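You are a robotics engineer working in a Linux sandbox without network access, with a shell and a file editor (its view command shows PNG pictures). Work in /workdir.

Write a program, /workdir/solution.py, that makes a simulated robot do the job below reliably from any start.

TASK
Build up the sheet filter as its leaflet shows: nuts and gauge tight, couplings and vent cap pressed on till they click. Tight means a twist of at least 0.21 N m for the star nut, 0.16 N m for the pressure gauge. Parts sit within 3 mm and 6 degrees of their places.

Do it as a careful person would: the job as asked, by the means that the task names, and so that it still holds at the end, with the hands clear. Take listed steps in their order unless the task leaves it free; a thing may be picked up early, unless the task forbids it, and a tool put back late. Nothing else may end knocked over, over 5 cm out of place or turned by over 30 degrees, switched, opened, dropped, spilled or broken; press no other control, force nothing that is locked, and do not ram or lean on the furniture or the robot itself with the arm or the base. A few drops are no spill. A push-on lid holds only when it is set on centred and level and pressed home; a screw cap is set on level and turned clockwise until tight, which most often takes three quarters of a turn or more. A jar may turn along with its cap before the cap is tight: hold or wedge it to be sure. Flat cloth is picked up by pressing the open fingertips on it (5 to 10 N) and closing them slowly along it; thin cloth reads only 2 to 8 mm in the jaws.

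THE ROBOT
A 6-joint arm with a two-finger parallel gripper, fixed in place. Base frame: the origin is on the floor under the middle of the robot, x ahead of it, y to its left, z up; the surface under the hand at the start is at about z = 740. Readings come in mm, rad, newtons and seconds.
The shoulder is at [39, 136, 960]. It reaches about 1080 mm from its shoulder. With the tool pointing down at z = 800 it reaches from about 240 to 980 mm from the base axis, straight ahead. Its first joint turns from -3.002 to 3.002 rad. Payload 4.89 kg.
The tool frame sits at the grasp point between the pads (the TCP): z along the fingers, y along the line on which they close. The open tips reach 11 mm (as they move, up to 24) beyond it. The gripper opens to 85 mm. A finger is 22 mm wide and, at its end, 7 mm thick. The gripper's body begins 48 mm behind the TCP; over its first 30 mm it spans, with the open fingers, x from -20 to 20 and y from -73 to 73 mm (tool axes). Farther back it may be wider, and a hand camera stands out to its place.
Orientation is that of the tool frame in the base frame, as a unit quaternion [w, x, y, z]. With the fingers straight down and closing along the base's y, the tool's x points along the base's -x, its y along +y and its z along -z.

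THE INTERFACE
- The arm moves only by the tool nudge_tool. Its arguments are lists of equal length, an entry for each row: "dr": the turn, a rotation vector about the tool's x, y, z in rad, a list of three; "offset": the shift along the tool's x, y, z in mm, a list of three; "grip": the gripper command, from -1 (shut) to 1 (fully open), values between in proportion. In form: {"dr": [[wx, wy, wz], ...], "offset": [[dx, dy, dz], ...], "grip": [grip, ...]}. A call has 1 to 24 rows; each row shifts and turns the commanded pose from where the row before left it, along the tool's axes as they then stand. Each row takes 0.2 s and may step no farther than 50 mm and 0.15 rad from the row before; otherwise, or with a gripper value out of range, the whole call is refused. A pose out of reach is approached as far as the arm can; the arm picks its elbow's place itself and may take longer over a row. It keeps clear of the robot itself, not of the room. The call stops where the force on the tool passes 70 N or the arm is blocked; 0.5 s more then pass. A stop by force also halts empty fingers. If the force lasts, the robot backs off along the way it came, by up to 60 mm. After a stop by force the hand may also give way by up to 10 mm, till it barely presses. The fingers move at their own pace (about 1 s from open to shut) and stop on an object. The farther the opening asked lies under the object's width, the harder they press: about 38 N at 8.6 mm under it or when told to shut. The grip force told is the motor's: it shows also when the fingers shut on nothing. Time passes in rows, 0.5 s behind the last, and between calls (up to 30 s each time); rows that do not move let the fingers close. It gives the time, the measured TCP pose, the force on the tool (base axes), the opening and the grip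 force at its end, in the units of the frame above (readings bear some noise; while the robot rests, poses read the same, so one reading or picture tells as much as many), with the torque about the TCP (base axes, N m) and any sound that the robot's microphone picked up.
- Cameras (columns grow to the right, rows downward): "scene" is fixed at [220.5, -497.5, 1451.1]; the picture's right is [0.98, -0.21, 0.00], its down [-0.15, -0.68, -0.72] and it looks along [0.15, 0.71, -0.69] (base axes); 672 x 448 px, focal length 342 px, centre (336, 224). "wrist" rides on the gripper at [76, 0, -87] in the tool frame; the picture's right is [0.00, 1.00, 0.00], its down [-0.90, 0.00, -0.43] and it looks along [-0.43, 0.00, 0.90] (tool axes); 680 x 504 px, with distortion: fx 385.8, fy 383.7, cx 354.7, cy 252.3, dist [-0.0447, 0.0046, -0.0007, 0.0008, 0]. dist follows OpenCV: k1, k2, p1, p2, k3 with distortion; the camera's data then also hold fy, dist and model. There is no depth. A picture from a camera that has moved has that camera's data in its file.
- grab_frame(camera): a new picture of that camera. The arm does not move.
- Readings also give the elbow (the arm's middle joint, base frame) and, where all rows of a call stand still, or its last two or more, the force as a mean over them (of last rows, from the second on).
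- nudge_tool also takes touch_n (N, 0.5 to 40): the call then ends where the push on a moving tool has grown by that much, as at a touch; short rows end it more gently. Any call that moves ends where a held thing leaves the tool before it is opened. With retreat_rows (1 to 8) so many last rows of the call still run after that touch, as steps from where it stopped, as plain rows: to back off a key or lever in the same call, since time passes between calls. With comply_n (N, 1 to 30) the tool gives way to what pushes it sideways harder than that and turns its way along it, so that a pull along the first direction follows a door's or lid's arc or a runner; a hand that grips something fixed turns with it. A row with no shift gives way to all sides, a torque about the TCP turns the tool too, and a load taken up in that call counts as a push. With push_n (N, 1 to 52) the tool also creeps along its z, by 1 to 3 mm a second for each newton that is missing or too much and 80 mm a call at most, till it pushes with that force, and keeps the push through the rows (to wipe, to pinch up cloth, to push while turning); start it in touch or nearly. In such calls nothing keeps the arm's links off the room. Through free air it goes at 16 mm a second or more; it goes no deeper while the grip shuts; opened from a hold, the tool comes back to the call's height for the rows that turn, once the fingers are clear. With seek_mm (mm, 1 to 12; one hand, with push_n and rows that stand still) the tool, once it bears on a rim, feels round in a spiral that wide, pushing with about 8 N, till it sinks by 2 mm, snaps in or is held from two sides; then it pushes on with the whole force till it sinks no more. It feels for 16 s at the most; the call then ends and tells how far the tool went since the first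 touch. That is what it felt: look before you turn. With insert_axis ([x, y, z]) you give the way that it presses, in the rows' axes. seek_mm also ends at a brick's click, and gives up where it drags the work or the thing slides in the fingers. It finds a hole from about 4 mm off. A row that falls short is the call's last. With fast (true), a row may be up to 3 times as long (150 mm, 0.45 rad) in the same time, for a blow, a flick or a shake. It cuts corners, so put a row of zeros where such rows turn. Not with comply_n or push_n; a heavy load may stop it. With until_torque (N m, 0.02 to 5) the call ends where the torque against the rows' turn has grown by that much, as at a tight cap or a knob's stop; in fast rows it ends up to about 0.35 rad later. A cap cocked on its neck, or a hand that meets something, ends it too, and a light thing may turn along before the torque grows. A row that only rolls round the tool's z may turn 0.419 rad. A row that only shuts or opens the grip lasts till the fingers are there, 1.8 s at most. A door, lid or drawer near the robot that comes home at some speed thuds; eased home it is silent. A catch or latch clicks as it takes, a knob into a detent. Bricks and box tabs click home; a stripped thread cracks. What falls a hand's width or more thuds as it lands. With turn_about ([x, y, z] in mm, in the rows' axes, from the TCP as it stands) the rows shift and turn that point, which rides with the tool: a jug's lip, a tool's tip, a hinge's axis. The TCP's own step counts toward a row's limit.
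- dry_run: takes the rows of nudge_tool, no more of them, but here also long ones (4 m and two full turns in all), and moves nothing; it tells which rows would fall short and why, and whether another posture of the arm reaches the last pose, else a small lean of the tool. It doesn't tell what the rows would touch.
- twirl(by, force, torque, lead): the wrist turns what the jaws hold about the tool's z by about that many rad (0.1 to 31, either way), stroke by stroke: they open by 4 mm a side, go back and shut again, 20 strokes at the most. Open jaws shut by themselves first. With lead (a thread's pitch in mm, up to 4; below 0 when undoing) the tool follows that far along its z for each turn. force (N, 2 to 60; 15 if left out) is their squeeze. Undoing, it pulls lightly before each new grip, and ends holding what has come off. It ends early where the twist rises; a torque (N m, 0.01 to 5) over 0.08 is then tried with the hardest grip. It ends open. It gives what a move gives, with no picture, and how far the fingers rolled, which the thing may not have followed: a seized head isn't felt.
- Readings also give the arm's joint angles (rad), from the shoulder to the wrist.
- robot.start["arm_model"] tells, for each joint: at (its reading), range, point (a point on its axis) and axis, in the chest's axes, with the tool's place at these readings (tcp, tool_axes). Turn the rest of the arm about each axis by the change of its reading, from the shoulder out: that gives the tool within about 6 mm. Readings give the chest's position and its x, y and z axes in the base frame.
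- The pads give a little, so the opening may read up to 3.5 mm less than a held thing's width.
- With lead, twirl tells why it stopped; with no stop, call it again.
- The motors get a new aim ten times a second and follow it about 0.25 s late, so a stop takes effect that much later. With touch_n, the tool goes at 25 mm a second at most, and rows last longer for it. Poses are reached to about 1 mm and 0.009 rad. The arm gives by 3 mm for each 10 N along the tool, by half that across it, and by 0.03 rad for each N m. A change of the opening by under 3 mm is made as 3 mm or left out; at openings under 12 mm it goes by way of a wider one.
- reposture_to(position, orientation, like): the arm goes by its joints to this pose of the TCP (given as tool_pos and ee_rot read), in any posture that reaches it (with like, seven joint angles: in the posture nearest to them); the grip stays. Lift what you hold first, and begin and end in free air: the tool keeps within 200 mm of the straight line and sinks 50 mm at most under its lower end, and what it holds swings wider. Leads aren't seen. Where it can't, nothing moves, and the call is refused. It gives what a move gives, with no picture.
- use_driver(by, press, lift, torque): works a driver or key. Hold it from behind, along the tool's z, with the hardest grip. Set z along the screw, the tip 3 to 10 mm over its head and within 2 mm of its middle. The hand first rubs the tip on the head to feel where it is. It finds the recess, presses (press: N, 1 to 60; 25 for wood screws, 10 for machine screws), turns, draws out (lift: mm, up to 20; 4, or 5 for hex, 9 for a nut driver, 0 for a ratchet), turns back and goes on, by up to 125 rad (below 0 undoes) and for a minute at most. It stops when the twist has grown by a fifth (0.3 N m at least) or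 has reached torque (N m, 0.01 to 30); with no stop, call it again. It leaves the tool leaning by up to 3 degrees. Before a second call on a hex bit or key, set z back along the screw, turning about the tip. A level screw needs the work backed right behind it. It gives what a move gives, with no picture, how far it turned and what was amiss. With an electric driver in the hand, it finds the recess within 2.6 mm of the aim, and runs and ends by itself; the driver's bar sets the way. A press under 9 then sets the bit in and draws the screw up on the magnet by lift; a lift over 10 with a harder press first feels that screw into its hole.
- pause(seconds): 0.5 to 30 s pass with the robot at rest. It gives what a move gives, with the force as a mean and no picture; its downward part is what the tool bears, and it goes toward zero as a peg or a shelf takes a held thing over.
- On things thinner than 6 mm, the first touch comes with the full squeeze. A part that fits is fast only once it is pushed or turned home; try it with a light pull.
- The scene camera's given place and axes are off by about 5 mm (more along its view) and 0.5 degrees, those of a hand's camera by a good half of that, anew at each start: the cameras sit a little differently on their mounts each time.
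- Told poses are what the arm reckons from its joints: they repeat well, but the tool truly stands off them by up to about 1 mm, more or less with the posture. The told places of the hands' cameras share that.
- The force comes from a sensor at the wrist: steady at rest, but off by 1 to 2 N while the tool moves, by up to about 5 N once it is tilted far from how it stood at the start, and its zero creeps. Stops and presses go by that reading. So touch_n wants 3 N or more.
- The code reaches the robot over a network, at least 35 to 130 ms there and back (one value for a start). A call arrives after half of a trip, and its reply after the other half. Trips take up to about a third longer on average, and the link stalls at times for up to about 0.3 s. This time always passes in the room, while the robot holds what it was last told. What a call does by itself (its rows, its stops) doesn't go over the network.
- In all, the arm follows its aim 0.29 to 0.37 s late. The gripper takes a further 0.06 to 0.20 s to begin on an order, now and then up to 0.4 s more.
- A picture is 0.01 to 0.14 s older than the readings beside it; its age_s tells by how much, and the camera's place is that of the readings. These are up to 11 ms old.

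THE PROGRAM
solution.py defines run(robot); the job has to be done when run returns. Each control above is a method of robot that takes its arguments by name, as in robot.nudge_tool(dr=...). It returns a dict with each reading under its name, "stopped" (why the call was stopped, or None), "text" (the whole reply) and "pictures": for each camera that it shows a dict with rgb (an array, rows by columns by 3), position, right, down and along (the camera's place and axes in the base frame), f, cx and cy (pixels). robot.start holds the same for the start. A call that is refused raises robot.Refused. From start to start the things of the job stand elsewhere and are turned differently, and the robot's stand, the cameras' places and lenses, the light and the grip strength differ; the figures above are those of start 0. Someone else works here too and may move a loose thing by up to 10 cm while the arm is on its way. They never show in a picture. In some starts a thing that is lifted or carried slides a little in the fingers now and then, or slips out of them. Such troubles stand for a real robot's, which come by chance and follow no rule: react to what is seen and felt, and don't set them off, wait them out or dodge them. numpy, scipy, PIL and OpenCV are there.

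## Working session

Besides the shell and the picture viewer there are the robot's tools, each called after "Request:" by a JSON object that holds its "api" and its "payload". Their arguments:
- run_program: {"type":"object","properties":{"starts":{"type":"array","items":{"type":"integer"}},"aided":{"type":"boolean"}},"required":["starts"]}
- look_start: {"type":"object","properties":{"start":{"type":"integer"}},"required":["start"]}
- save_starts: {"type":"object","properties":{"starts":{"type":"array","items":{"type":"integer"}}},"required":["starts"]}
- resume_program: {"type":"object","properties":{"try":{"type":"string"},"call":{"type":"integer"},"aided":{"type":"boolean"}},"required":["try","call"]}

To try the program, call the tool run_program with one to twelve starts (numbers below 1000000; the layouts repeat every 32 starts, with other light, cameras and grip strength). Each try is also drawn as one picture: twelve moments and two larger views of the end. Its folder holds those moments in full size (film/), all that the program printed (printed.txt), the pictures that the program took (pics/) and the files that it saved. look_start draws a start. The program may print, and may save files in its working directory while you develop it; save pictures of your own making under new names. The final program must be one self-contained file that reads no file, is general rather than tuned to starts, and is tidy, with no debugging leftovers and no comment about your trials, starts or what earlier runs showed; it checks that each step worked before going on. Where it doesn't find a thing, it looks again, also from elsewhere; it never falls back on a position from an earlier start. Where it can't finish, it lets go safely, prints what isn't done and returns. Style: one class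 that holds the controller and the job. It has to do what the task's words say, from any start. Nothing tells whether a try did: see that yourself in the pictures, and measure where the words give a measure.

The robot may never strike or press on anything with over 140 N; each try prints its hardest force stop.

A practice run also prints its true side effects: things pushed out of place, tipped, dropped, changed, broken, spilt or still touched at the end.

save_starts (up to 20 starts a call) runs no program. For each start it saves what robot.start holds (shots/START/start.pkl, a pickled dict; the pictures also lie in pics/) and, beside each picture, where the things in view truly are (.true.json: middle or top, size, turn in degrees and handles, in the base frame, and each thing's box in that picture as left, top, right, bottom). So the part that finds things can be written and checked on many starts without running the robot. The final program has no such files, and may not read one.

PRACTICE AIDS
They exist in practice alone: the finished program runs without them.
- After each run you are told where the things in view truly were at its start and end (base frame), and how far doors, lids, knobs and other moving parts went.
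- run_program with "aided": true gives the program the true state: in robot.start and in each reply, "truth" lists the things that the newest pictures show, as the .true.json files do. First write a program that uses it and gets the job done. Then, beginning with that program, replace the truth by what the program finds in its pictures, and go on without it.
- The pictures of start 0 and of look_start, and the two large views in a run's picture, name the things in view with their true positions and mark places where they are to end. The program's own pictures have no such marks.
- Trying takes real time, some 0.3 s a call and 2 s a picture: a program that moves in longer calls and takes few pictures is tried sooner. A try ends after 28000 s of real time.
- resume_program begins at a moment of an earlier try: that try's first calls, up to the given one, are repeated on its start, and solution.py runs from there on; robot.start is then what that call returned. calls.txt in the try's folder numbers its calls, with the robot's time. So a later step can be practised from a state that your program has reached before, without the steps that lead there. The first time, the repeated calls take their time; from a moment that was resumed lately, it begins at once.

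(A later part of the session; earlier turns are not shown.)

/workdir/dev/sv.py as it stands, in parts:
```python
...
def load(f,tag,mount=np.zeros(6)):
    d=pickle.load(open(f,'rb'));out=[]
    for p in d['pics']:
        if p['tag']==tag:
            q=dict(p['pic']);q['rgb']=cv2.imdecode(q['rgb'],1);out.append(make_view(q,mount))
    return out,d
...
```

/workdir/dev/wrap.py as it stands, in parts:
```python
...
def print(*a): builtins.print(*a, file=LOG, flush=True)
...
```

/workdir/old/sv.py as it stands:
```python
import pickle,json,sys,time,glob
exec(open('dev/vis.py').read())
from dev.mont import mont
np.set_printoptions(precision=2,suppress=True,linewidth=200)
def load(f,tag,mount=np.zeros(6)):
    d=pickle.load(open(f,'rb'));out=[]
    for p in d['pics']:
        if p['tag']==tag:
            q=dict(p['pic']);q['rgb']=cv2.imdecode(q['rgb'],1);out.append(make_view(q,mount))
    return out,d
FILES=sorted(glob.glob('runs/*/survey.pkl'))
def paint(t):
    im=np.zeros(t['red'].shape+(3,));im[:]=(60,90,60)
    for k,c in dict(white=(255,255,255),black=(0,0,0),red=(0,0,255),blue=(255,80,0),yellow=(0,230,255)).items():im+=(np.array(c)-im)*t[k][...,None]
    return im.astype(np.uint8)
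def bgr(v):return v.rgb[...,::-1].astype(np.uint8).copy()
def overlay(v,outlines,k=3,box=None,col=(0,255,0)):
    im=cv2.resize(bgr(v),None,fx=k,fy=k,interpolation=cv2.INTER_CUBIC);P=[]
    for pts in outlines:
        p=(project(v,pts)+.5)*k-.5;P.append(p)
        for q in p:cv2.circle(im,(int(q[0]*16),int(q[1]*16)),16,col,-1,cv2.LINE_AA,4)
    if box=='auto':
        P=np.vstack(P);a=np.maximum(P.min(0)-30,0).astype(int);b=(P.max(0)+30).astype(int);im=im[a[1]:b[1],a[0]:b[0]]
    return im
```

View /workdir/runs/044_start215/film.png

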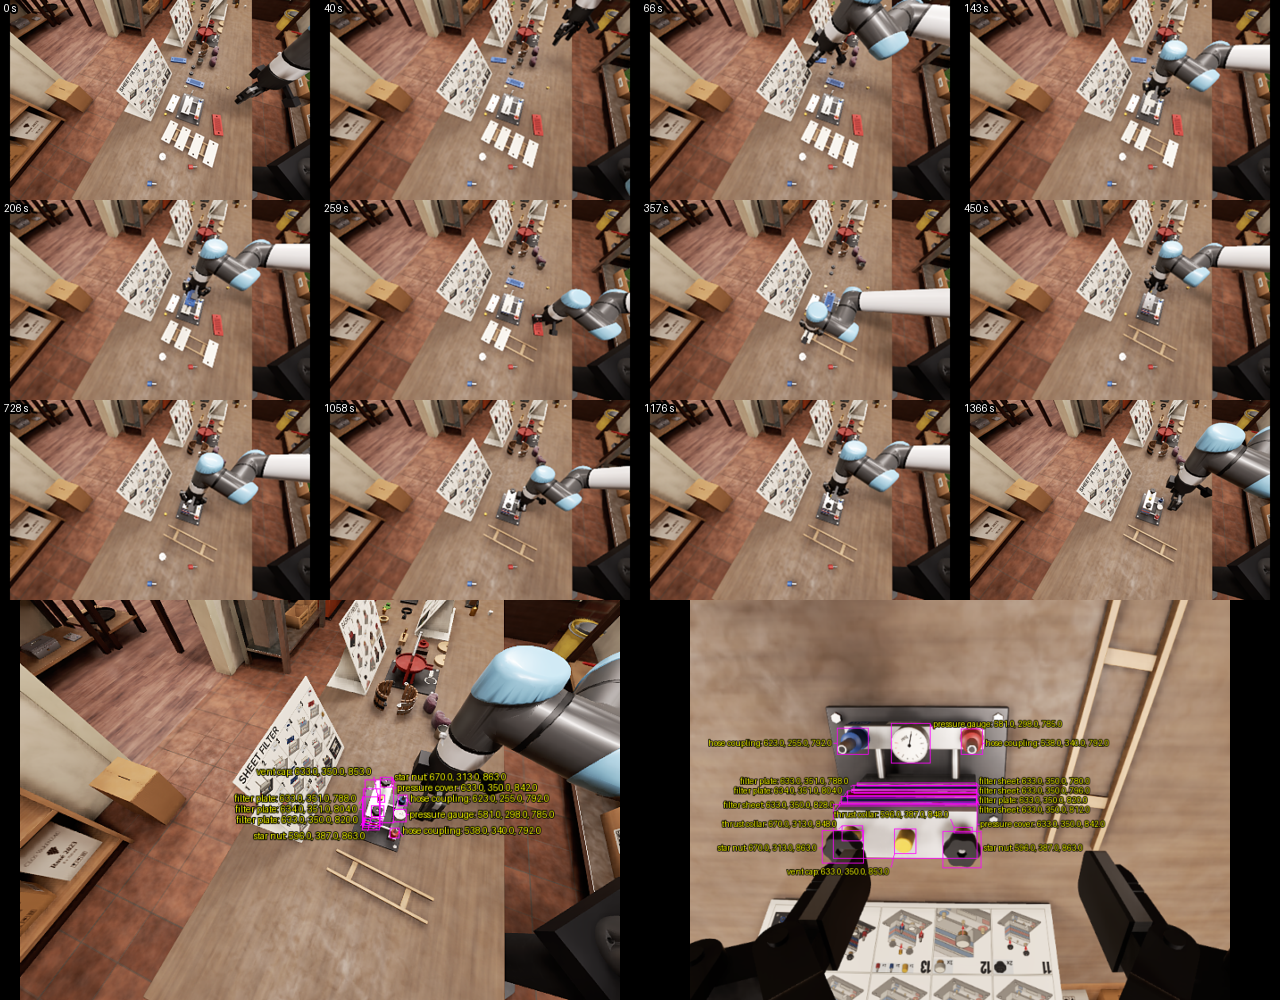

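```bash
cd /workdir; python - <<'E'
from PIL import Image
import glob
fs=sorted(glob.glob('runs/044_start215/film/*.png'))
ims=[Image.open(f) for f in fs]
print(ims[0].size)
W,H=ims[0].size
box=(int(W*0.45),0,int(W*0.85),int(H*0.48))
cr=[im.crop(box).resize(((box[2]-box[0])*2,(box[3]-box[1])*2),Image.LANCZOS) for im in ims]
w,h=cr[0].size
sel=[0,3,4,5,7,11]
o=Image.new('RGB',(w*3,h*2))
for i,k in enumerate(sel): o.paste(cr[k],(i%3*w,i//3*h))
o.save('/tmp/c215.png'); print(o.size)
E
head -c 1500 runs/044_start215/calls.txt; ls runs/044_start215/pics | head -20; ls runs/044_start215/pics | wc -l
```

```text
(640, 400)
(1536, 768)
1 1.0 s nudge_tool
2 3.3 s nudge_tool
3 3.4 s grab_frame
4 7.0 s nudge_tool
5 7.1 s grab_frame
6 9.5 s nudge_tool
7 9.5 s grab_frame
8 13.1 s nudge_tool
9 13.2 s grab_frame
10 17.4 s nudge_tool
11 17.4 s grab_frame
12 20.8 s nudge_tool
13 20.9 s grab_frame
14 24.3 s nudge_tool
15 24.3 s grab_frame
16 27.7 s nudge_tool
17 27.7 s grab_frame
18 29.9 s nudge_tool
19 30.0 s grab_frame
20 33.4 s nudge_tool
21 33.4 s grab_frame
22 36.8 s nudge_tool
23 36.9 s grab_frame
24 40.3 s nudge_tool
25 40.3 s grab_frame
26 43.7 s nudge_tool
27 43.8 s grab_frame
28 47.0 s nudge_tool
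29 47.0 s grab_frame
30 50.4 s nudge_tool
31 50.5 s grab_frame
32 53.9 s nudge_tool
33 53.9 s grab_frame
34 57.5 s nudge_tool
35 57.5 s grab_frame
36 59.3 s nudge_tool
37 59.4 s grab_frame
38 62.6 s nudge_tool
39 62.6 s grab_frame
40 65.8 s nudge_tool
41 65.9 s grab_frame
42 69.1 s nudge_tool
43 69.1 s grab_frame
44 75.0 s nudge_tool
45 75.9 s nudge_tool
46 75.9 s grab_frame
47 79.6 s nudge_tool
48 79.6 s grab_frame
49 83.4 s nudge_tool
50 83.5 s grab_frame
51 87.1 s nudge_tool
52 87.1 s grab_frame
53 90.8 s nudge_tool
54 90.8 s grab_frame
55 123.7 s nudge_tool
56 123.8 s grab_frame
57 125.9 s nudge_tool
58 125.9 s grab_frame
59 134.7 s nudge_tool
60 135.8 s nudge_tool
61 137.3 s nudge_tool
62 139.3 s nudge_tool
63 143.3 s nudge_tool
64 143.4 s grab_frame
65 144.8 s nudge_tool
66 149.9 s nudge_tool
67 151.0 s nudge_tool
68 151.9 s nudge_tool
69 153.2 s nudge_tool
70 157.9 s nudge_tool
71 157.9 s grab_frame
72 159.9000_scene.json
000_scene.png
000_wrist.json
000_wrist.png
003_wrist.json
003_wrist.png
006_wrist.json
006_wrist.png
008_wrist.json
008_wrist.png
011_wrist.json
011_wrist.png
013_wrist.json
013_wrist.png
016_wrist.json
016_wrist.png
018_wrist.json
018_wrist.png
021_wrist.json
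021_wrist.png
172
```

View /tmp/c215.png

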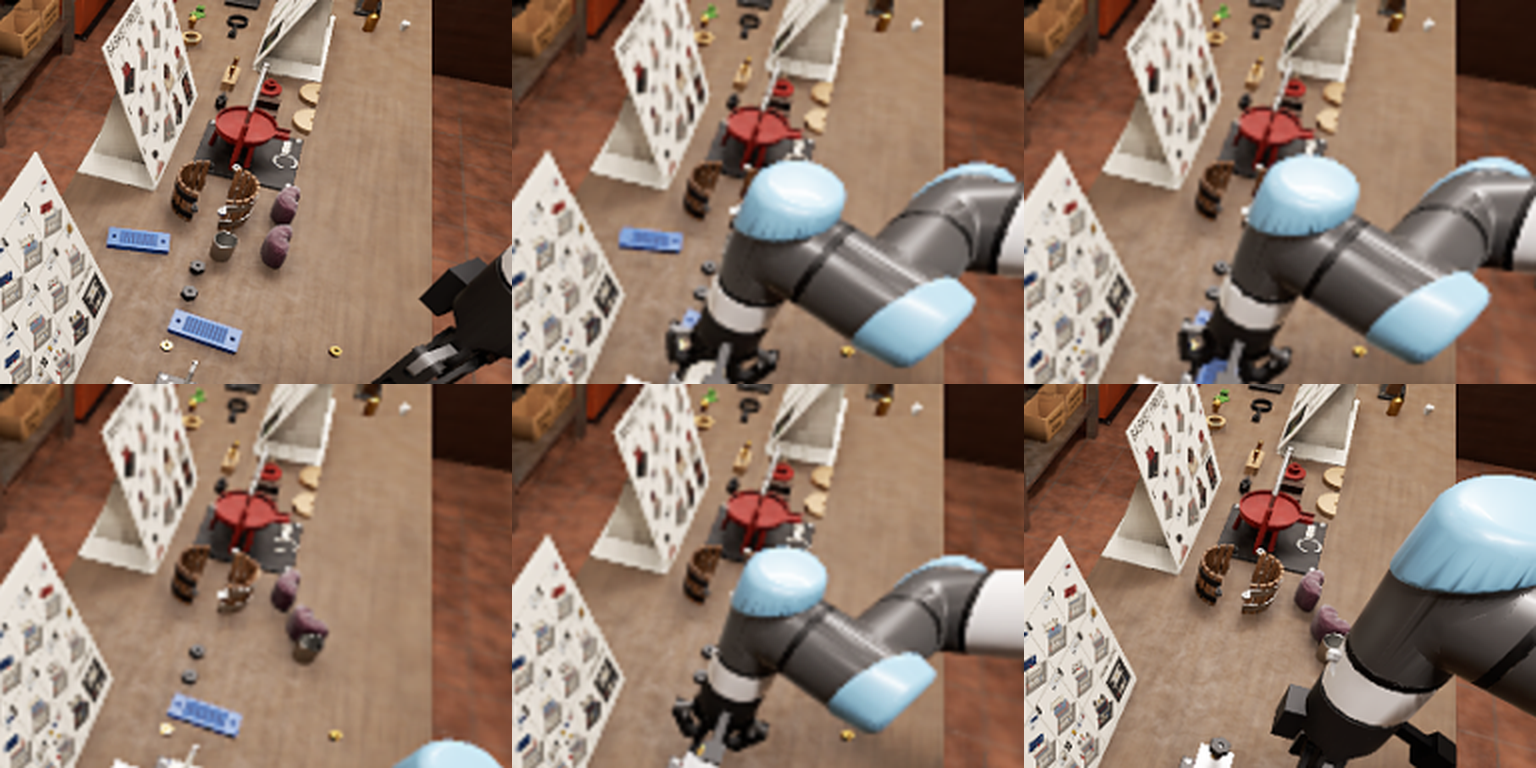

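```bash
cd /workdir; sed -n 63,115p runs/044_start215/calls.txt | tr '\n' ';'; echo; python - <<'E'
import json,glob,numpy as np
fs=sorted(glob.glob('runs/044_start215/pics/*_wrist.json'))
for f in fs[24:44]:
    d=json.load(open(f))
    print(f.split('/')[-1], np.round(d['position']), np.round(d['along'],2), np.round(d['right'],2), {k:v for k,v in d.items() if k in('clock','time','t')})
print(d.keys())
E
cat mk.sh; sed -n 1,80p dev/pl.py; ls dev; ls runs | grep -E "start(23|55|87|119)$"
```

```text
63 143.3 s nudge_tool;64 143.4 s grab_frame;65 144.8 s nudge_tool;66 149.9 s nudge_tool;67 151.0 s nudge_tool;68 151.9 s nudge_tool;69 153.2 s nudge_tool;70 157.9 s nudge_tool;71 157.9 s grab_frame;72 159.9 s nudge_tool;73 160.0 s grab_frame;74 168.3 s nudge_tool;75 169.4 s nudge_tool;76 170.9 s nudge_tool;77 173.0 s nudge_tool;78 177.3 s nudge_tool;79 178.9 s nudge_tool;80 179.8 s nudge_tool;81 181.1 s nudge_tool;82 182.0 s nudge_tool;83 183.5 s nudge_tool;84 185.8 s nudge_tool;85 185.8 s grab_frame;86 187.9 s nudge_tool;87 187.9 s grab_frame;88 195.4 s nudge_tool;89 196.6 s nudge_tool;90 198.1 s nudge_tool;91 200.3 s nudge_tool;92 206.0 s nudge_tool;93 206.1 s grab_frame;94 207.5 s nudge_tool;95 212.5 s nudge_tool;96 213.8 s nudge_tool;97 214.7 s nudge_tool;98 215.8 s nudge_tool;99 220.2 s nudge_tool;100 220.2 s grab_frame;101 222.2 s nudge_tool;102 222.3 s grab_frame;103 228.5 s nudge_tool;104 229.8 s nudge_tool;105 231.5 s nudge_tool;106 232.8 s nudge_tool;107 237.4 s nudge_tool;108 237.4 s grab_frame;109 238.9 s nudge_tool;110 243.4 s nudge_tool;111 244.7 s nudge_tool;112 245.7 s nudge_tool;113 246.9 s nudge_tool;114 250.4 s nudge_tool;115 250.5 s grab_frame;
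062_wrist.json [ 521.  334. 1041.] [ 0.3  -0.31 -0.9 ] [0.71 0.7  0.  ] {}
064_wrist.json [ 701.  332. 1076.] [-0.31 -0.3  -0.9 ] [ 0.7  -0.71  0.  ] {}
067_wrist.json [ 580.  404. 1011.] [ 0.3  -0.31 -0.9 ] [ 0.71  0.7  -0.  ] {}
070_wrist.json [324. 439. 958.] [ 0.28 -0.33 -0.9 ] [ 0.77  0.64 -0.  ] {}
072_wrist.json [399. 502. 958.] [ 0.28 -0.33 -0.9 ] [ 0.77  0.64 -0.  ] {}
080_wrist.json [579. 403. 990.] [ 0.31 -0.31 -0.9 ] [0.71 0.71 0.  ] {}
088_wrist.json [964.  60. 907.] [ 0.59  0.49 -0.64] [-0.64  0.77  0.  ] {}
091_wrist.json [900. 135. 907.] [ 0.59  0.49 -0.64] [-0.64  0.77 -0.  ] {}
105_wrist.json [808. -85. 961.] [ 0.33  0.28 -0.9 ] [-0.64  0.77 -0.  ] {}
107_wrist.json [745. -10. 961.] [ 0.33  0.28 -0.9 ] [-0.64  0.77 -0.  ] {}
115_wrist.json [579. 403. 994.] [ 0.3 -0.3 -0.9] [ 0.71  0.71 -0.  ] {}
123_wrist.json [259. 388. 959.] [ 0.28 -0.33 -0.9 ] [ 0.76  0.64 -0.  ] {}
125_wrist.json [334. 452. 960.] [ 0.28 -0.33 -0.9 ] [ 0.76  0.64 -0.  ] {}
132_wrist.json [579. 404. 991.] [ 0.31 -0.31 -0.9 ] [ 0.71  0.71 -0.  ] {}
140_wrist.json [372. 226. 953.] [ 0.37 -0.22 -0.9 ] [ 0.5   0.86 -0.  ] {}
142_wrist.json [420. 311. 953.] [ 0.37 -0.22 -0.9 ] [ 0.5   0.86 -0.  ] {}
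149_wrist.json [578. 403. 994.] [ 0.3 -0.3 -0.9] [0.71 0.71 0.  ] {}
157_wrist.json [388. 488. 960.] [ 0.28 -0.33 -0.9 ] [ 0.76  0.65 -0.  ] {}
159_wrist.json [463. 552. 960.] [ 0.28 -0.33 -0.9 ] [ 0.77  0.64 -0.  ] {}
166_wrist.json [579. 403. 991.] [ 0.3  -0.31 -0.9 ] [0.71 0.7  0.  ] {}
dict_keys(['position', 'right', 'down', 'along', 'f', 'cx', 'cy', 'fy', 'dist', 'model', 'age_s'])
# mk.sh -> development build with tracing;  mk.sh inject -> with practice drops;  mk.sh final -> clean build
case "$1" in final) X="";; inject) X="dev/wrap.py dev/inject.py";; *) X="dev/wrap.py";; esac
cat src/[a-z]_*.py $X > solution.py
python -c "import ast;ast.parse(open('solution.py').read())" && wc solution.py
from dev.lay import *
exec(open('dev/wrap.py').read().split('def traced')[0].split('class Spy')[0].replace("LOG = open('log.txt', 'w')",'LOG=sys.stdout')+'def brief'+open('dev/wrap.py').read().split('def brief')[1].split('def traced')[0])
def mk(run,s,nfit):
    c=pickle.load(open(f'runs/{run}/cal.pkl','rb'));b,parts=layout(s);b.base=Part(*c['base']);stock(b,parts);b.leaflet=Part(*c['leaflet'])
    b.fitted=[b.goal(x) for x in STEPS[:nfit]];b.loose=[p for p in b.loose if SHAPES[p.kind].profile or p.kind=='cover'];return b
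def P(kind,pl,z,yaw):
    z=np.array(z,float)/length(np.array(z,float));x=heading(np.radians(yaw));x=x-UP*(x@z)/z[2] if abs(z[2])>.3 else np.cross(z,UP);x/=length(x)
    return Part(kind,np.array(pl,float),np.column_stack([x,np.cross(z,x),z]),1)
def tryit(b,p):
    b.loose.append(p);t=time.time()
    pl=next(filter(None,(b.plan(p,m,p) for m in range(3))),None)
    print(brief(p),brief(pl),round(time.time()-t,1));t=time.time();b.robot.log=[]
    try:b.shove(p);print('   shove',brief(b.loose[-1]),[((l[0]-b.base.place)@b.base.axes).round() for l in b.robot.log[-3:]],b.robot.log[-1][1][:,2],round(time.time()-t,1))
    except RuntimeError as e:print(e)
    b.loose.pop()
if __name__=='__main__':
  b=mk('028_start12',12,6)
  for p in (P('sheet',[571.5,418.3,747.5],[21,19,96],132),P('sheet',[576.9,440.9,740],[0,0,1],135),P('sheet',[600,390,747.5],[21,19,96],132)):tryit(b,p)
  b=mk('028_start26',26,7);b.loose=[p for p in b.loose if p.kind!='cover'];tryit(b,P('cover',[1051.5,299,740],[0,0,1],139))
  b=mk('028_start29',29,14);b.loose=[];tryit(b,P('blue coupling',[623.2,-864.5,750.3],[-77,64,0],0))
a.png
b.png
ba.py
c.png
cal.pkl
cal2.pkl
case.py
cl.py
col.py
core.py
crop.py
drops.py
e1.py
e_survey.py
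ed.py
ef.py
ef.txt
ef0.txt
ef1.txt
ek.py
es.py
es0.txt
es1.txt
et.py
et.txt
et0.txt
et1.txt
et2.txt
etsum.py
ft.py
ft0.pkl
ft1.pkl
inject.py
lay.png
lay.py
layouts.pkl
lib0.py
lib1.py
m_scene0.png
m_scene1.png
m_scene2.png
m_scene3.png
m_wrist0.png
m_wrist1.png
m_wrist2.png
m_wrist3.png
mont.py
nf.py
o.png
pl.py
probe1.py
probe2.py
probe3.py
rect.py
rs.py
show.py
steep.pkl
sv.py
t.py
t2.py
t3.py
tab.py
tab2.py
tab3.py
tri.py
vis.py
vw.py
wrap.py
x1.py
033_start55
```

```bash
cd /workdir; python - <<'E'
from PIL import Image
ims=[Image.open(f'runs/044_start215/pics/{n}_wrist.png') for n in ('088','091','105','107')]
o=Image.new('RGB',(1360,1008))
for i,im in enumerate(ims): o.paste(im,(i%2*680,i//2*504))
o.save('/tmp/c215.png')
E
cat dev/lay.py; cat dev/cl.py; cat dev/wrap.py
```

```text
from dev.sv import *
KIND={v:k for k,v in NAME.items()}
class Fake:
    Refused=KeyError
    def __init__(s,start):s.start=start;s.p=np.array(start['tool_pos'],float);w,x,y,z=start['ee_rot'];s.R=Rotation.from_quat([x,y,z,w]).as_matrix();s.t=0;s.log=[]
    def nudge_tool(s,dr,offset,grip,**k):
        for r,o in zip(dr,offset):
            assert length(np.array(o))<=50 and length(np.array(r))<=.15,(o,r)
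            s.p=s.p+s.R@o;s.R=s.R@turn(r);s.t+=.2;s.log.append((s.p,s.R))
        s.t+=.7;q=Rotation.from_matrix(s.R).as_quat()
        return dict(tool_pos=s.p,ee_rot=[q[3],*q[:3]],stopped=None,contact_force=np.zeros(3),gripper_force=30,gripper_width=0,text='',clock=s.t)
    def grab_frame(s,camera):
        q=dict(s.start['pictures']['wrist']);w,x,y,z=s.start['ee_rot'];R0=Rotation.from_quat([x,y,z,w]).as_matrix();D=s.R@R0.T
        q['position']=s.p+D@(np.array(q['position'])-s.start['tool_pos'])
        for k in('right','down','along'):q[k]=D@np.array(q[k])
        return dict(pictures=dict(wrist=q))
def layout(s):
    st=pickle.load(open(f'shots/{s}/start.pkl','rb'));f=find_base(make_view(st['pictures']['wrist'],np.zeros(6)))
    if f is None:return None
    b=FilterBuilder(Fake(st));b.base=Part('base',np.array([*f.place[:2],TABLE]),f.axes,1)
    parts=[]
    for t in truth_of(s):
        if t['name'] in KIND:
            k=KIND[t['name']];A=turn(UP*np.radians(t['yaw']))@turn([0,np.radians(t['tilt']),0]);h=SHAPES[k].height+11*(k=='cover')
            parts.append(settled(Part(k,np.array(t['centre'])-A[:,2]*h/2,A,1)))
    return b,parts
def stock(b,parts):
    b.leaflet=Part('leaflet',b.base.place+b.base.axes@[0,185,0],b.base.axes,1)
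    b.detect=lambda v,kind,bx,top:[p for p in parts if p.kind==kind]
    globals()['find_leaflet']=lambda *a:b.leaflet
    b.loose=list(parts);points=np.vstack([part.place+hull(SHAPES[part.kind])@part.axes.T for part in b.loose]+[b.base.place])
    local=(points-b.base.place)@b.base.axes;b.zone=np.array([local.min(0),local.max(0)])
    b.rails=[box(part,x,0,9,84,12) for part in b.loose for x in(-30,30) if part.kind=='sheet' and part.place[2]>TABLE+6]
def layout(s):
    st=pickle.load(open(f'shots/{s}/start.pkl','rb'));f=find_base(make_view(st['pictures']['wrist'],np.zeros(6)))
    for g in glob.glob(f'runs/*_start{s}/cal.pkl'):
        c=pickle.load(open(g,'rb'))
        if c.get('base'):f=Part(*c['base'])
    if f is None:
        p=st['pictures']['scene'];v=make_view(p,np.zeros(6));v=v._replace(weight=np.ones_like(v.weight));best=None
        sh=[t for t in truth_of(s) if t['name']=='filter sheet'];A=turn(-UP*np.pi/4);fld=edge_field(v.soft)
        for x in np.arange(520,800,3):
            for y in np.arange(240,540,3):
                at,fa=edge_marks(v,[x,y,TABLE]+BASE_EDGES[:,:3]@A.T,np.cross(UP,BASE_EDGES[:,3:])@A.T);i=np.rint(at).astype(int)
                sc=(fld[i[:,1].clip(0,447),i[:,0].clip(0,671)]*fa).real.mean()
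                if best is None or sc>best[0]:best=(sc,x,y)
        f=Part('base',np.array([*best[1:],TABLE]),A,best[0])
    b=FilterBuilder(Fake(st));b.base=Part('base',np.array([*f.place[:2],TABLE]),f.axes,1)
    parts=[]
    for t in truth_of(s):
        if t['name'] in KIND:
            k=KIND[t['name']];A=turn(UP*np.radians(t['yaw']))@turn([0,np.radians(t['tilt']),0]);h=SHAPES[k].height+11*(k=='cover')
            parts.append(settled(Part(k,np.array(t['centre'])-A[:,2]*h/2,A,1)))
    return b,parts
from dev.pl import *
from builtins import print
def clearance(b,poses):
    L=b.leaflet;P_=np.array([p for p,_ in poses]);A_=np.array([a for _,a in poses]);q=posture_of(P_,A_);out,up=elbow_of(q);ah=heading(q.azimuth);le=np.cross(UP,ah)
    el=PIVOT+out[:,None]*ah+up[:,None]*UP;wr=PIVOT+q.distance[:,None]*ah+q.height[:,None]*UP;res={}
    for nm,a,c,r in (('upper',PIVOT+138*le,el+138*le,54),('fore',el,wr,np.interp(np.linspace(0,1,40),[0,.2,.3,.8,1],[58,51,42,42,59])),('elb',el,el+138*le,60),('wr',wr,wr+134*le,55)):
        pts=(np.linspace(a,c,40).transpose(1,0,2)-L.place)@L.axes
        t=np.clip(((pts[...,1]-4)*146+pts[...,2]*265)/(146**2+265**2),0,1)
        d=np.sqrt((pts[...,1]-4-146*t)**2+(pts[...,2]-265*t)**2+np.maximum(abs(pts[...,0])-210,0)**2)-r
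        res[nm]=d.min(1)
    c,r=robot_balls(P_,A_,20);n=len(hand_balls(20));res['hand']=-lift_needed(c[:,:n],r[:n],[box(L,*s) for s in LEAFLET_BLOCKS],0)
    return res
def show(b,name):
    r=clearance(b,b.robot.log);print(name,len(b.robot.log),{k:(round(float(v.min())),int(v.argmin())) for k,v in r.items()},'span',np.hypot(*posture_of(np.array([p for p,_ in b.robot.log]),np.array([a for _,a in b.robot.log]))[1:3]).max().round());b.robot.log=[]
if __name__=='__main__':
  b=mk('037_start61',29,14);b.loose=[];b.snap=lambda:None
  b.travel(b.goal(STEPS[13]).place+80*UP,b.mounting_axes(STEPS[13]),0);b.robot.log=[]
  for step,p in ((STEPS[14],P('blue coupling',[625.7,-863,750.3],[-87,50,0],0)),(STEPS[15],P('red coupling',[236.6,-643.2,750.3],[-77,-64,0],0))):
    b.loose=[p]
    while True:
        g=b.grasps(p);b.look_at(middle_of(p),120,g[0].axes);show(b,'look')
        g,rest=next(filter(None,(b.plan(p,m,p) for m in range(3))));print(brief(g),brief(rest))
        b.travel(g.place-30*g.axes[:,2],g.axes,g.opening);show(b,'approach');b.slide(g.place,step=5);show(b,'grasp')
        b.held=in_hand(p,*b.pose());b.forget(p)
        if rest is None:
            b.travel(b.goal(step).place+60*UP,b.mounting_axes(step));show(b,'carry');b.held=None;b.fitted.append(b.goal(step));break
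        b.travel(rest[0]+15*UP,rest[1]);show(b,'carry');b.slide(rest[0]);p=settled(b.let_go());b.loose=[p];b.release(21);show(b,'down')


# ======== development wrapper
import time, pickle, traceback, builtins
LOG = open('log.txt', 'w')
def print(*a): builtins.print(*a, file=LOG, flush=True)
TRUTH = []
class Abort(Exception): pass
CLOCK_LIMIT, SETBACK_LIMIT = 2800, 13
np.set_printoptions(precision=1, suppress=True, linewidth=200)
class Spy:
    def __init__(s, robot):
        s.r, s.start, s.Refused, s.n, s.last, s.pics = robot, robot.start, robot.Refused, 0, robot.start, 0
    def __getattr__(s, name):
        def call(**k):
            s.n += 1
            o = getattr(s.r, name)(**k)
            if name == 'grab_frame':
                s.pics += 1
                TRUTH.append(o.get('truth'))
                return o
            s.last = o
            opts = {a: b for a, b in k.items() if a not in ('dr', 'offset', 'grip')}
            if opts or o['stopped'] or 'heard' in o['text']:
                extra = [l for l in o['text'].split('\n') if 'heard' in l or 'seek' in l or 'felt' in l or 'twist' in l or 'rolled' in l]
                print(f"      #{s.n} {name} {opts} p={np.array(o['tool_pos'])} F={np.array(o['contact_force'])} w={o['gripper_width']} gf={o['gripper_force']} {(o['stopped'] or '')[:70]} {' '.join(extra)[:260]}")
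            return o
        return call
def brief(x):
    if isinstance(x, Part): return f"<{x.kind} {x.place} z{(x.axes[:,2]*100).round().astype(int)} yaw{np.degrees(bearing(x.axes[:,0])):.0f} s{x.score:.2f}>"
    if isinstance(x, Grasp): return f"<G {x.place} z{(x.axes[:,2]*100).round().astype(int)} o{x.opening:.0f} d{x.depth:.1f} p{np.degrees(x.pitch):.0f} sq{int(x.square)}>"
    if isinstance(x, Step): return x.kind
    if isinstance(x, View): return 'V'
    if isinstance(x, (list, tuple)): return '[' + ' '.join(map(brief, x[:4])) + ('..%d' % len(x) if len(x) > 4 else '') + ']'
    if isinstance(x, np.ndarray): return str(x) if x.size < 4 else 'M'
    if isinstance(x, float): return '%.2f' % x
    return str(x)
def traced(name, after=None, args=True):
    f = getattr(FilterBuilder, name)
    def g(self, *a, **k):
        if self.state['clock'] > CLOCK_LIMIT or self.setbacks > SETBACK_LIMIT: raise Abort(f'limit t={self.state["clock"]} fitted={len(self.fitted)}')
        t = time.process_time(); n0 = self.robot.n; p0 = self.robot.pics
        try:
            r = f(self, *a, **k)
        except Exception as e:
            print(f"  {name}({' '.join(map(brief, a)) if args else ''}) #{n0}-{self.robot.n} RAISED {e}" + (f" w={self.state['gripper_width']} gf={self.state['gripper_force']} F={self.state['contact_force']}" if name == 'take' else ''))
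            raise
        print(f"  {name}({' '.join(map(brief, a)) if args else ''}) #{n0}-{self.robot.n} pic{p0}-{self.robot.pics} t={self.state['clock']:.0f} cpu={time.process_time()-t:.1f} -> {brief(r) if r is not None else ''} {after(self) if after else ''}")
        return r
    setattr(FilterBuilder, name, g)
TRACED = dict(find_filter=lambda s: brief(s.base), calibrate=lambda s: brief(s.base) + ' mount ' + str(s.mount * [1, 1, 1, 1e3, 1e3, 1e3]),
              take_stock=lambda s: brief(s.leaflet) + '\n    ' + '\n    '.join(map(brief, s.loose)), inspect=None, take=lambda s: 'w=%.1f' % s.state['gripper_width'],
              set_down=None, shove=None, measure_hold=lambda s: brief(s.held), put_on=None, feel_top=None, screw_gauge=None, press_home=None, screw_home=None,
              is_laid=None, recover=None, do_step=None)
for _n, _a in TRACED.items():
    if hasattr(FilterBuilder, _n): traced(_n, _a, _n not in ('calibrate', 'take_stock'))
_travel = FilterBuilder.travel
def travel(self, place, axes, opening=None):
    p0 = self.aim
    try: _travel(self, place, axes, opening)
    except RuntimeError as e:
        if 'slipped' not in str(e):
            print('   TRAVEL from', p0, 'to', place, np.array(posture_of(place, axes)) * [100, 1, 1, 100, 100, 100], 'now', np.array(posture_of(*self.pose())) * [100, 1, 1, 100, 100, 100], self.state['text'].replace('\n', ' | ')[:700])
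        raise
FilterBuilder.travel = travel
def run(robot):
    b = FilterBuilder(Spy(robot))
    try:
        b.build()
    except Exception as e:
        print(traceback.format_exc()); builtins.print('EXC', repr(e)[:100])
    builtins.print('fitted', len(b.fitted))
    pickle.dump(dict(base=tuple(b.base) if b.base else None, mount=b.mount, truth=TRUTH, leaflet=tuple(b.leaflet) if b.leaflet else None), open('cal.pkl', 'wb'))
    print('END clock', b.state['clock'], 'calls', b.robot.n, 'pics', b.robot.pics, 'cpu', round(time.process_time()))
```

View /tmp/c215.png

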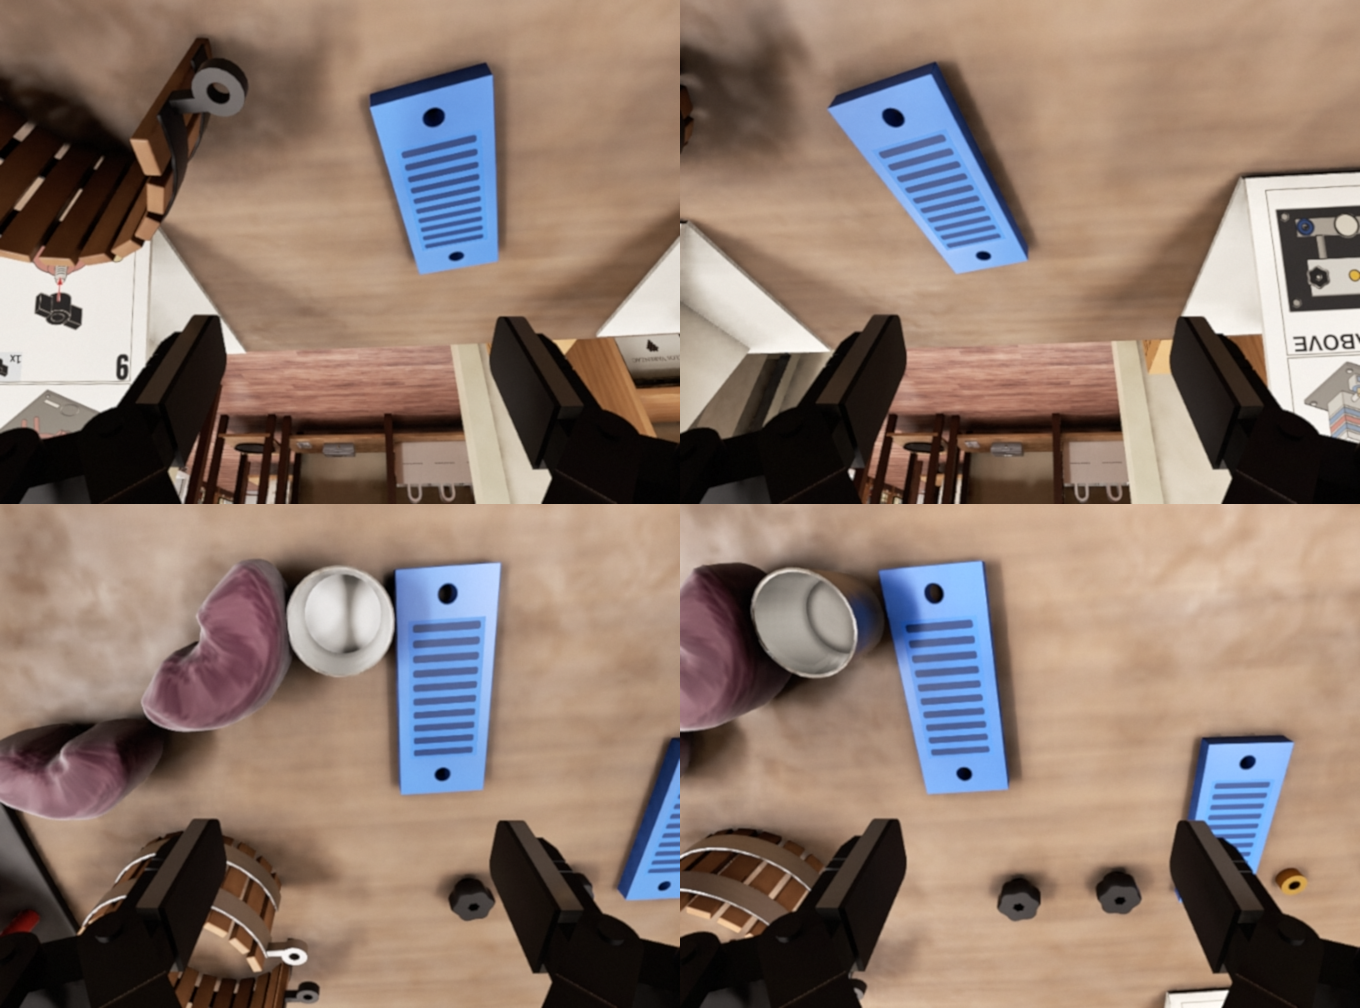

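```bash
cd /workdir; export OMP_NUM_THREADS=1 OPENBLAS_NUM_THREADS=1; cat dev/sv.py; ls shots | tr '\n' ' '; python - <<'E'
import json,glob,collections
c=collections.Counter()
for f in glob.glob('shots/*/pics/*.true.json'):
    d=json.load(open(f))
    for t in (d if isinstance(d,list) else d.get('things',[])): c[t['name']]+=1
print(c)
print(d if not isinstance(d,list) else d[:2])
E
```

```text
import pickle,json,sys,time,glob,os
for f in sorted(glob.glob('src/[a-z]_*.py')):exec(compile(open(f).read(),f,'exec'))
from dev.mont import mont
np.set_printoptions(precision=2,suppress=True,linewidth=200)
def load(f,tag,mount=np.zeros(6)):
    d=pickle.load(open(f,'rb'));out=[]
    for p in d['pics']:
        if p['tag']==tag:
            q=dict(p['pic']);q['rgb']=cv2.imdecode(q['rgb'],1);out.append(make_view(q,mount))
    return out,d
FILES=sorted(glob.glob('runs/*/survey.pkl'))
def paint(t):
    im=np.zeros(t['red'].shape+(3,));im[:]=(60,90,60)
    for k,c in dict(white=(255,255,255),black=(0,0,0),red=(0,0,255),blue=(255,80,0),yellow=(0,230,255)).items():im+=(np.array(c)-im)*t[k][...,None]
    return im.astype(np.uint8)
def bgr(v):return np.clip(v.soft[...,::-1]**2-4,0,255).astype(np.uint8).copy()
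def overlay(v,outlines,k=3,box=None,col=(0,255,0)):
    im=cv2.resize(bgr(v),None,fx=k,fy=k,interpolation=cv2.INTER_CUBIC);P=[]
    for pts in outlines:
        p=(project(v,pts)+.5)*k-.5;P.append(p)
        for q in p:cv2.circle(im,(int(q[0]*16),int(q[1]*16)),16,col,-1,cv2.LINE_AA,4)
    if box=='auto':
        P=np.vstack(P);a=np.maximum(P.min(0)-30,0).astype(int);b=(P.max(0)+30).astype(int);im=im[a[1]:b[1],a[0]:b[0]]
    return im
NAME={'sheet':'filter sheet','blue plate':'filter plate','red plate':'filter plate','cover':'pressure cover','collar':'thrust collar','nut':'star nut','gauge':'pressure gauge','vent cap':'vent cap','blue coupling':'hose coupling','red coupling':'hose coupling'}
def err(p,truth):
    h=SHAPES[p.kind].height+11*(p.kind=='cover');c=p.place+p.axes[:,2]*h/2
    t=min((t for t in truth if t['name']==NAME[p.kind]),key=lambda t:length(c-t['centre']),default=None)
    return (np.full(3,999.),None) if t is None else (c-t['centre'],t)
def picfiles(run):return sorted(glob.glob(f'runs/{run}/pics/*_wrist.json'),key=lambda f:int(os.path.basename(f).split('_')[0]))[1:]
def pic(f,mount=np.zeros(6)):
    q=json.load(open(f));q['rgb']=cv2.imread(f[:-4]+'png')[...,::-1].copy();return make_view(q,mount)
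def runviews(run,a,b):
    c=pickle.load(open(f'runs/{run}/cal.pkl','rb'))
    return [pic(f,c['mount']) for f in picfiles(run)[a:b]],Part(*c['base']),c
class R:
    start=dict(ee_rot=[0,0,1,0],tool_pos=[445,194,1079]);Refused=KeyError
def topview(V,base,h=0):
    tot=0;W=0
    for v in V:
        plane=np.column_stack([CELL*base.axes[:,:2],base.place+base.axes@ZONE_CORNER+h*UP-v.origin])
        tot=tot+cv2.warpPerspective(np.dstack([bgr(v)*v.weight[...,None],v.weight]).astype(np.float32),v.camera@v.axes.T@plane,ZONE_CELLS,flags=cv2.WARP_INVERSE_MAP+1)
    return (tot[...,:3]/(tot[...,3:]+1e-6)).astype(np.uint8)[::-1],tot[::-1,:,3]
def truth_of(s):
    T=[]
    for cam in('scene','wrist'):
        for t in json.load(open(f'shots/{s}/pics/000_{cam}.true.json'))['things']:
            if not any(t['name']==u['name'] and t['centre']==u['centre'] for u in T):T.append(t)
    return T
def tool_of(v0):
    """tool pose from the nominal camera pose"""
    C=np.column_stack([[0,1,0],[-.9037,0,-.4282],[-.4282,0,.9037]]);A=v0.axes@C.T
    return v0.origin-A@CAMERA,A
import re
def holds(run):
    """(kind, picture index, expected foot z in the tool frame, log line) of each in-hand look"""
    out=[]
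    for l in open(f'runs/{run}/log.txt'):
        m=re.match(r'  take\(<([a-z ]+) \[.*<G \[([^\]]*)\].*sq(\d)',l)
        if m:kind,z=m[1],float(m[2].split()[2])-TABLE-(11.6 if m[1]=='sheet' else 0)
        m=re.match(r'  measure_hold\(\) #\d+-\d+ pic(\d+)',l)
        if m:out.append((kind,int(m[1]),z,l))
    return out
0 1 10 11 12 13 14 15 16 17 18 19 2 20 21 22 23 24 25 26 27 28 29 3 30 31 4 5 6 7 8 9 Counter({'filter sheet': 256, 'filter plate': 192, 'star nut': 118, 'hose coupling': 118, 'thrust collar': 94, 'pressure cover': 64, 'pressure gauge': 64, 'vent cap': 50, 'sheet rest': 10, 'mash bag': 2, 'filter leaflet': 2})
{'time_s': 0.0, 'things': [{'name': 'filter sheet', 'centre': [443.0, 357.0, 754.0], 'size': [130.0, 52.0, 4.0], 'yaw': -45.0, 'tilt': 0, 'foot_top_z': [752.0, 756.0], 'box': [305, 222, 329, 259]}, {'name': 'filter plate', 'centre': [673.0, 41.0, 746.0], 'size': [130.0, 52.0, 12.0], 'yaw': 32.0, 'tilt': 0, 'foot_top_z': [740.0, 752.0], 'box': [325, 159, 361, 173]}, {'name': 'filter sheet', 'centre': [501.0, 415.0, 754.0], 'size': [130.0, 52.0, 4.0], 'yaw': -45.0, 'tilt': 0, 'foot_top_z': [752.0, 756.0], 'box': [274, 221, 301, 258]}, {'name': 'filter plate', 'centre': [781.0, 165.0, 746.0], 'size': [130.0, 52.0, 12.0], 'yaw': -41.0, 'tilt': 0, 'foot_top_z': [740.0, 752.0], 'box': [291, 156, 307, 178]}, {'name': 'filter sheet', 'centre': [559.0, 473.0, 754.0], 'size': [130.0, 52.0, 4.0], 'yaw': -45.0, 'tilt': 0, 'foot_top_z': [752.0, 756.0], 'box': [242, 221, 273, 257]}, {'name': 'filter plate', 'centre': [905.0, 205.0, 746.0], 'size': [130.0, 52.0, 12.0], 'yaw': -137.0, 'tilt': 0, 'foot_top_z': [740.0, 752.0], 'box': [254, 153, 290, 163]}, {'name': 'filter sheet', 'centre': [617.0, 531.0, 754.0], 'size': [130.0, 52.0, 4.0], 'yaw': -45.0, 'tilt': 0, 'foot_top_z':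 [752.0, 756.0], 'box': [211, 220, 245, 256]}, {'name': 'pressure cover', 'centre': [1053.0, 151.0, 752.0], 'size': [130.0, 52.0, 25.0], 'yaw': -68.0, 'tilt': 0, 'foot_top_z': [740.0, 765.0], 'box': [250, 131, 278, 149]}, {'name': 'thrust collar', 'centre': [772.0, 356.0, 744.0], 'size': [19.0, 19.0, 9.0], 'yaw': 51.0, 'tilt': 0, 'foot_top_z': [740.0, 749.0]}, {'name': 'thrust collar', 'centre': [854.0, 273.0, 744.0], 'size': [19.0, 19.0, 9.0], 'yaw': -147.0, 'tilt': 0, 'foot_top_z': [740.0, 749.0]}, {'name': 'star nut', 'centre': [840.0, -42.0, 750.0], 'size': [32.0, 28.0, 20.0], 'yaw': 137.0, 'tilt': 0, 'foot_top_z': [740.0, 760.0], 'box': [326, 138, 334, 145]}, {'name': 'star nut', 'centre': [798.0, 47.0, 750.0], 'size': [32.0, 28.0, 20.0], 'yaw': 123.0, 'tilt': 0, 'foot_top_z': [740.0, 760.0], 'box': [317, 149, 325, 156]}, {'name': 'pressure gauge', 'centre': [317.0, 459.0, 755.0], 'size': [36.0, 36.0, 30.0], 'yaw': 52.0, 'tilt': 0, 'foot_top_z': [740.0, 770.0], 'box': [310, 281, 327, 299]}, {'name': 'hose coupling', 'centre': [524.0, 582.0, 750.0], 'size': [21.0, 21.0, 44.0], 'yaw': -149.0, 'tilt': 90, 'foot_top_z': [740.0, 761.0], 'box': [217, 262, 237, 272]}, {'name': 'hose coupling', 'centre': [408.0, 533.0, 750.0], 'size': [21.0, 21.0, 44.0], 'yaw': 129.0, 'tilt': 90, 'foot_top_z': [740.0, 761.0], 'box': [265, 275, 277, 295]}, {'name': 'vent cap', 'centre': [748.0, 406.0, 749.0], 'size': [16.0, 16.0, 18.0], 'yaw': 87.0, 'tilt': 0, 'foot_top_z': [740.0, 758.0], 'box': [244, 194, 250, 201]}]}
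```

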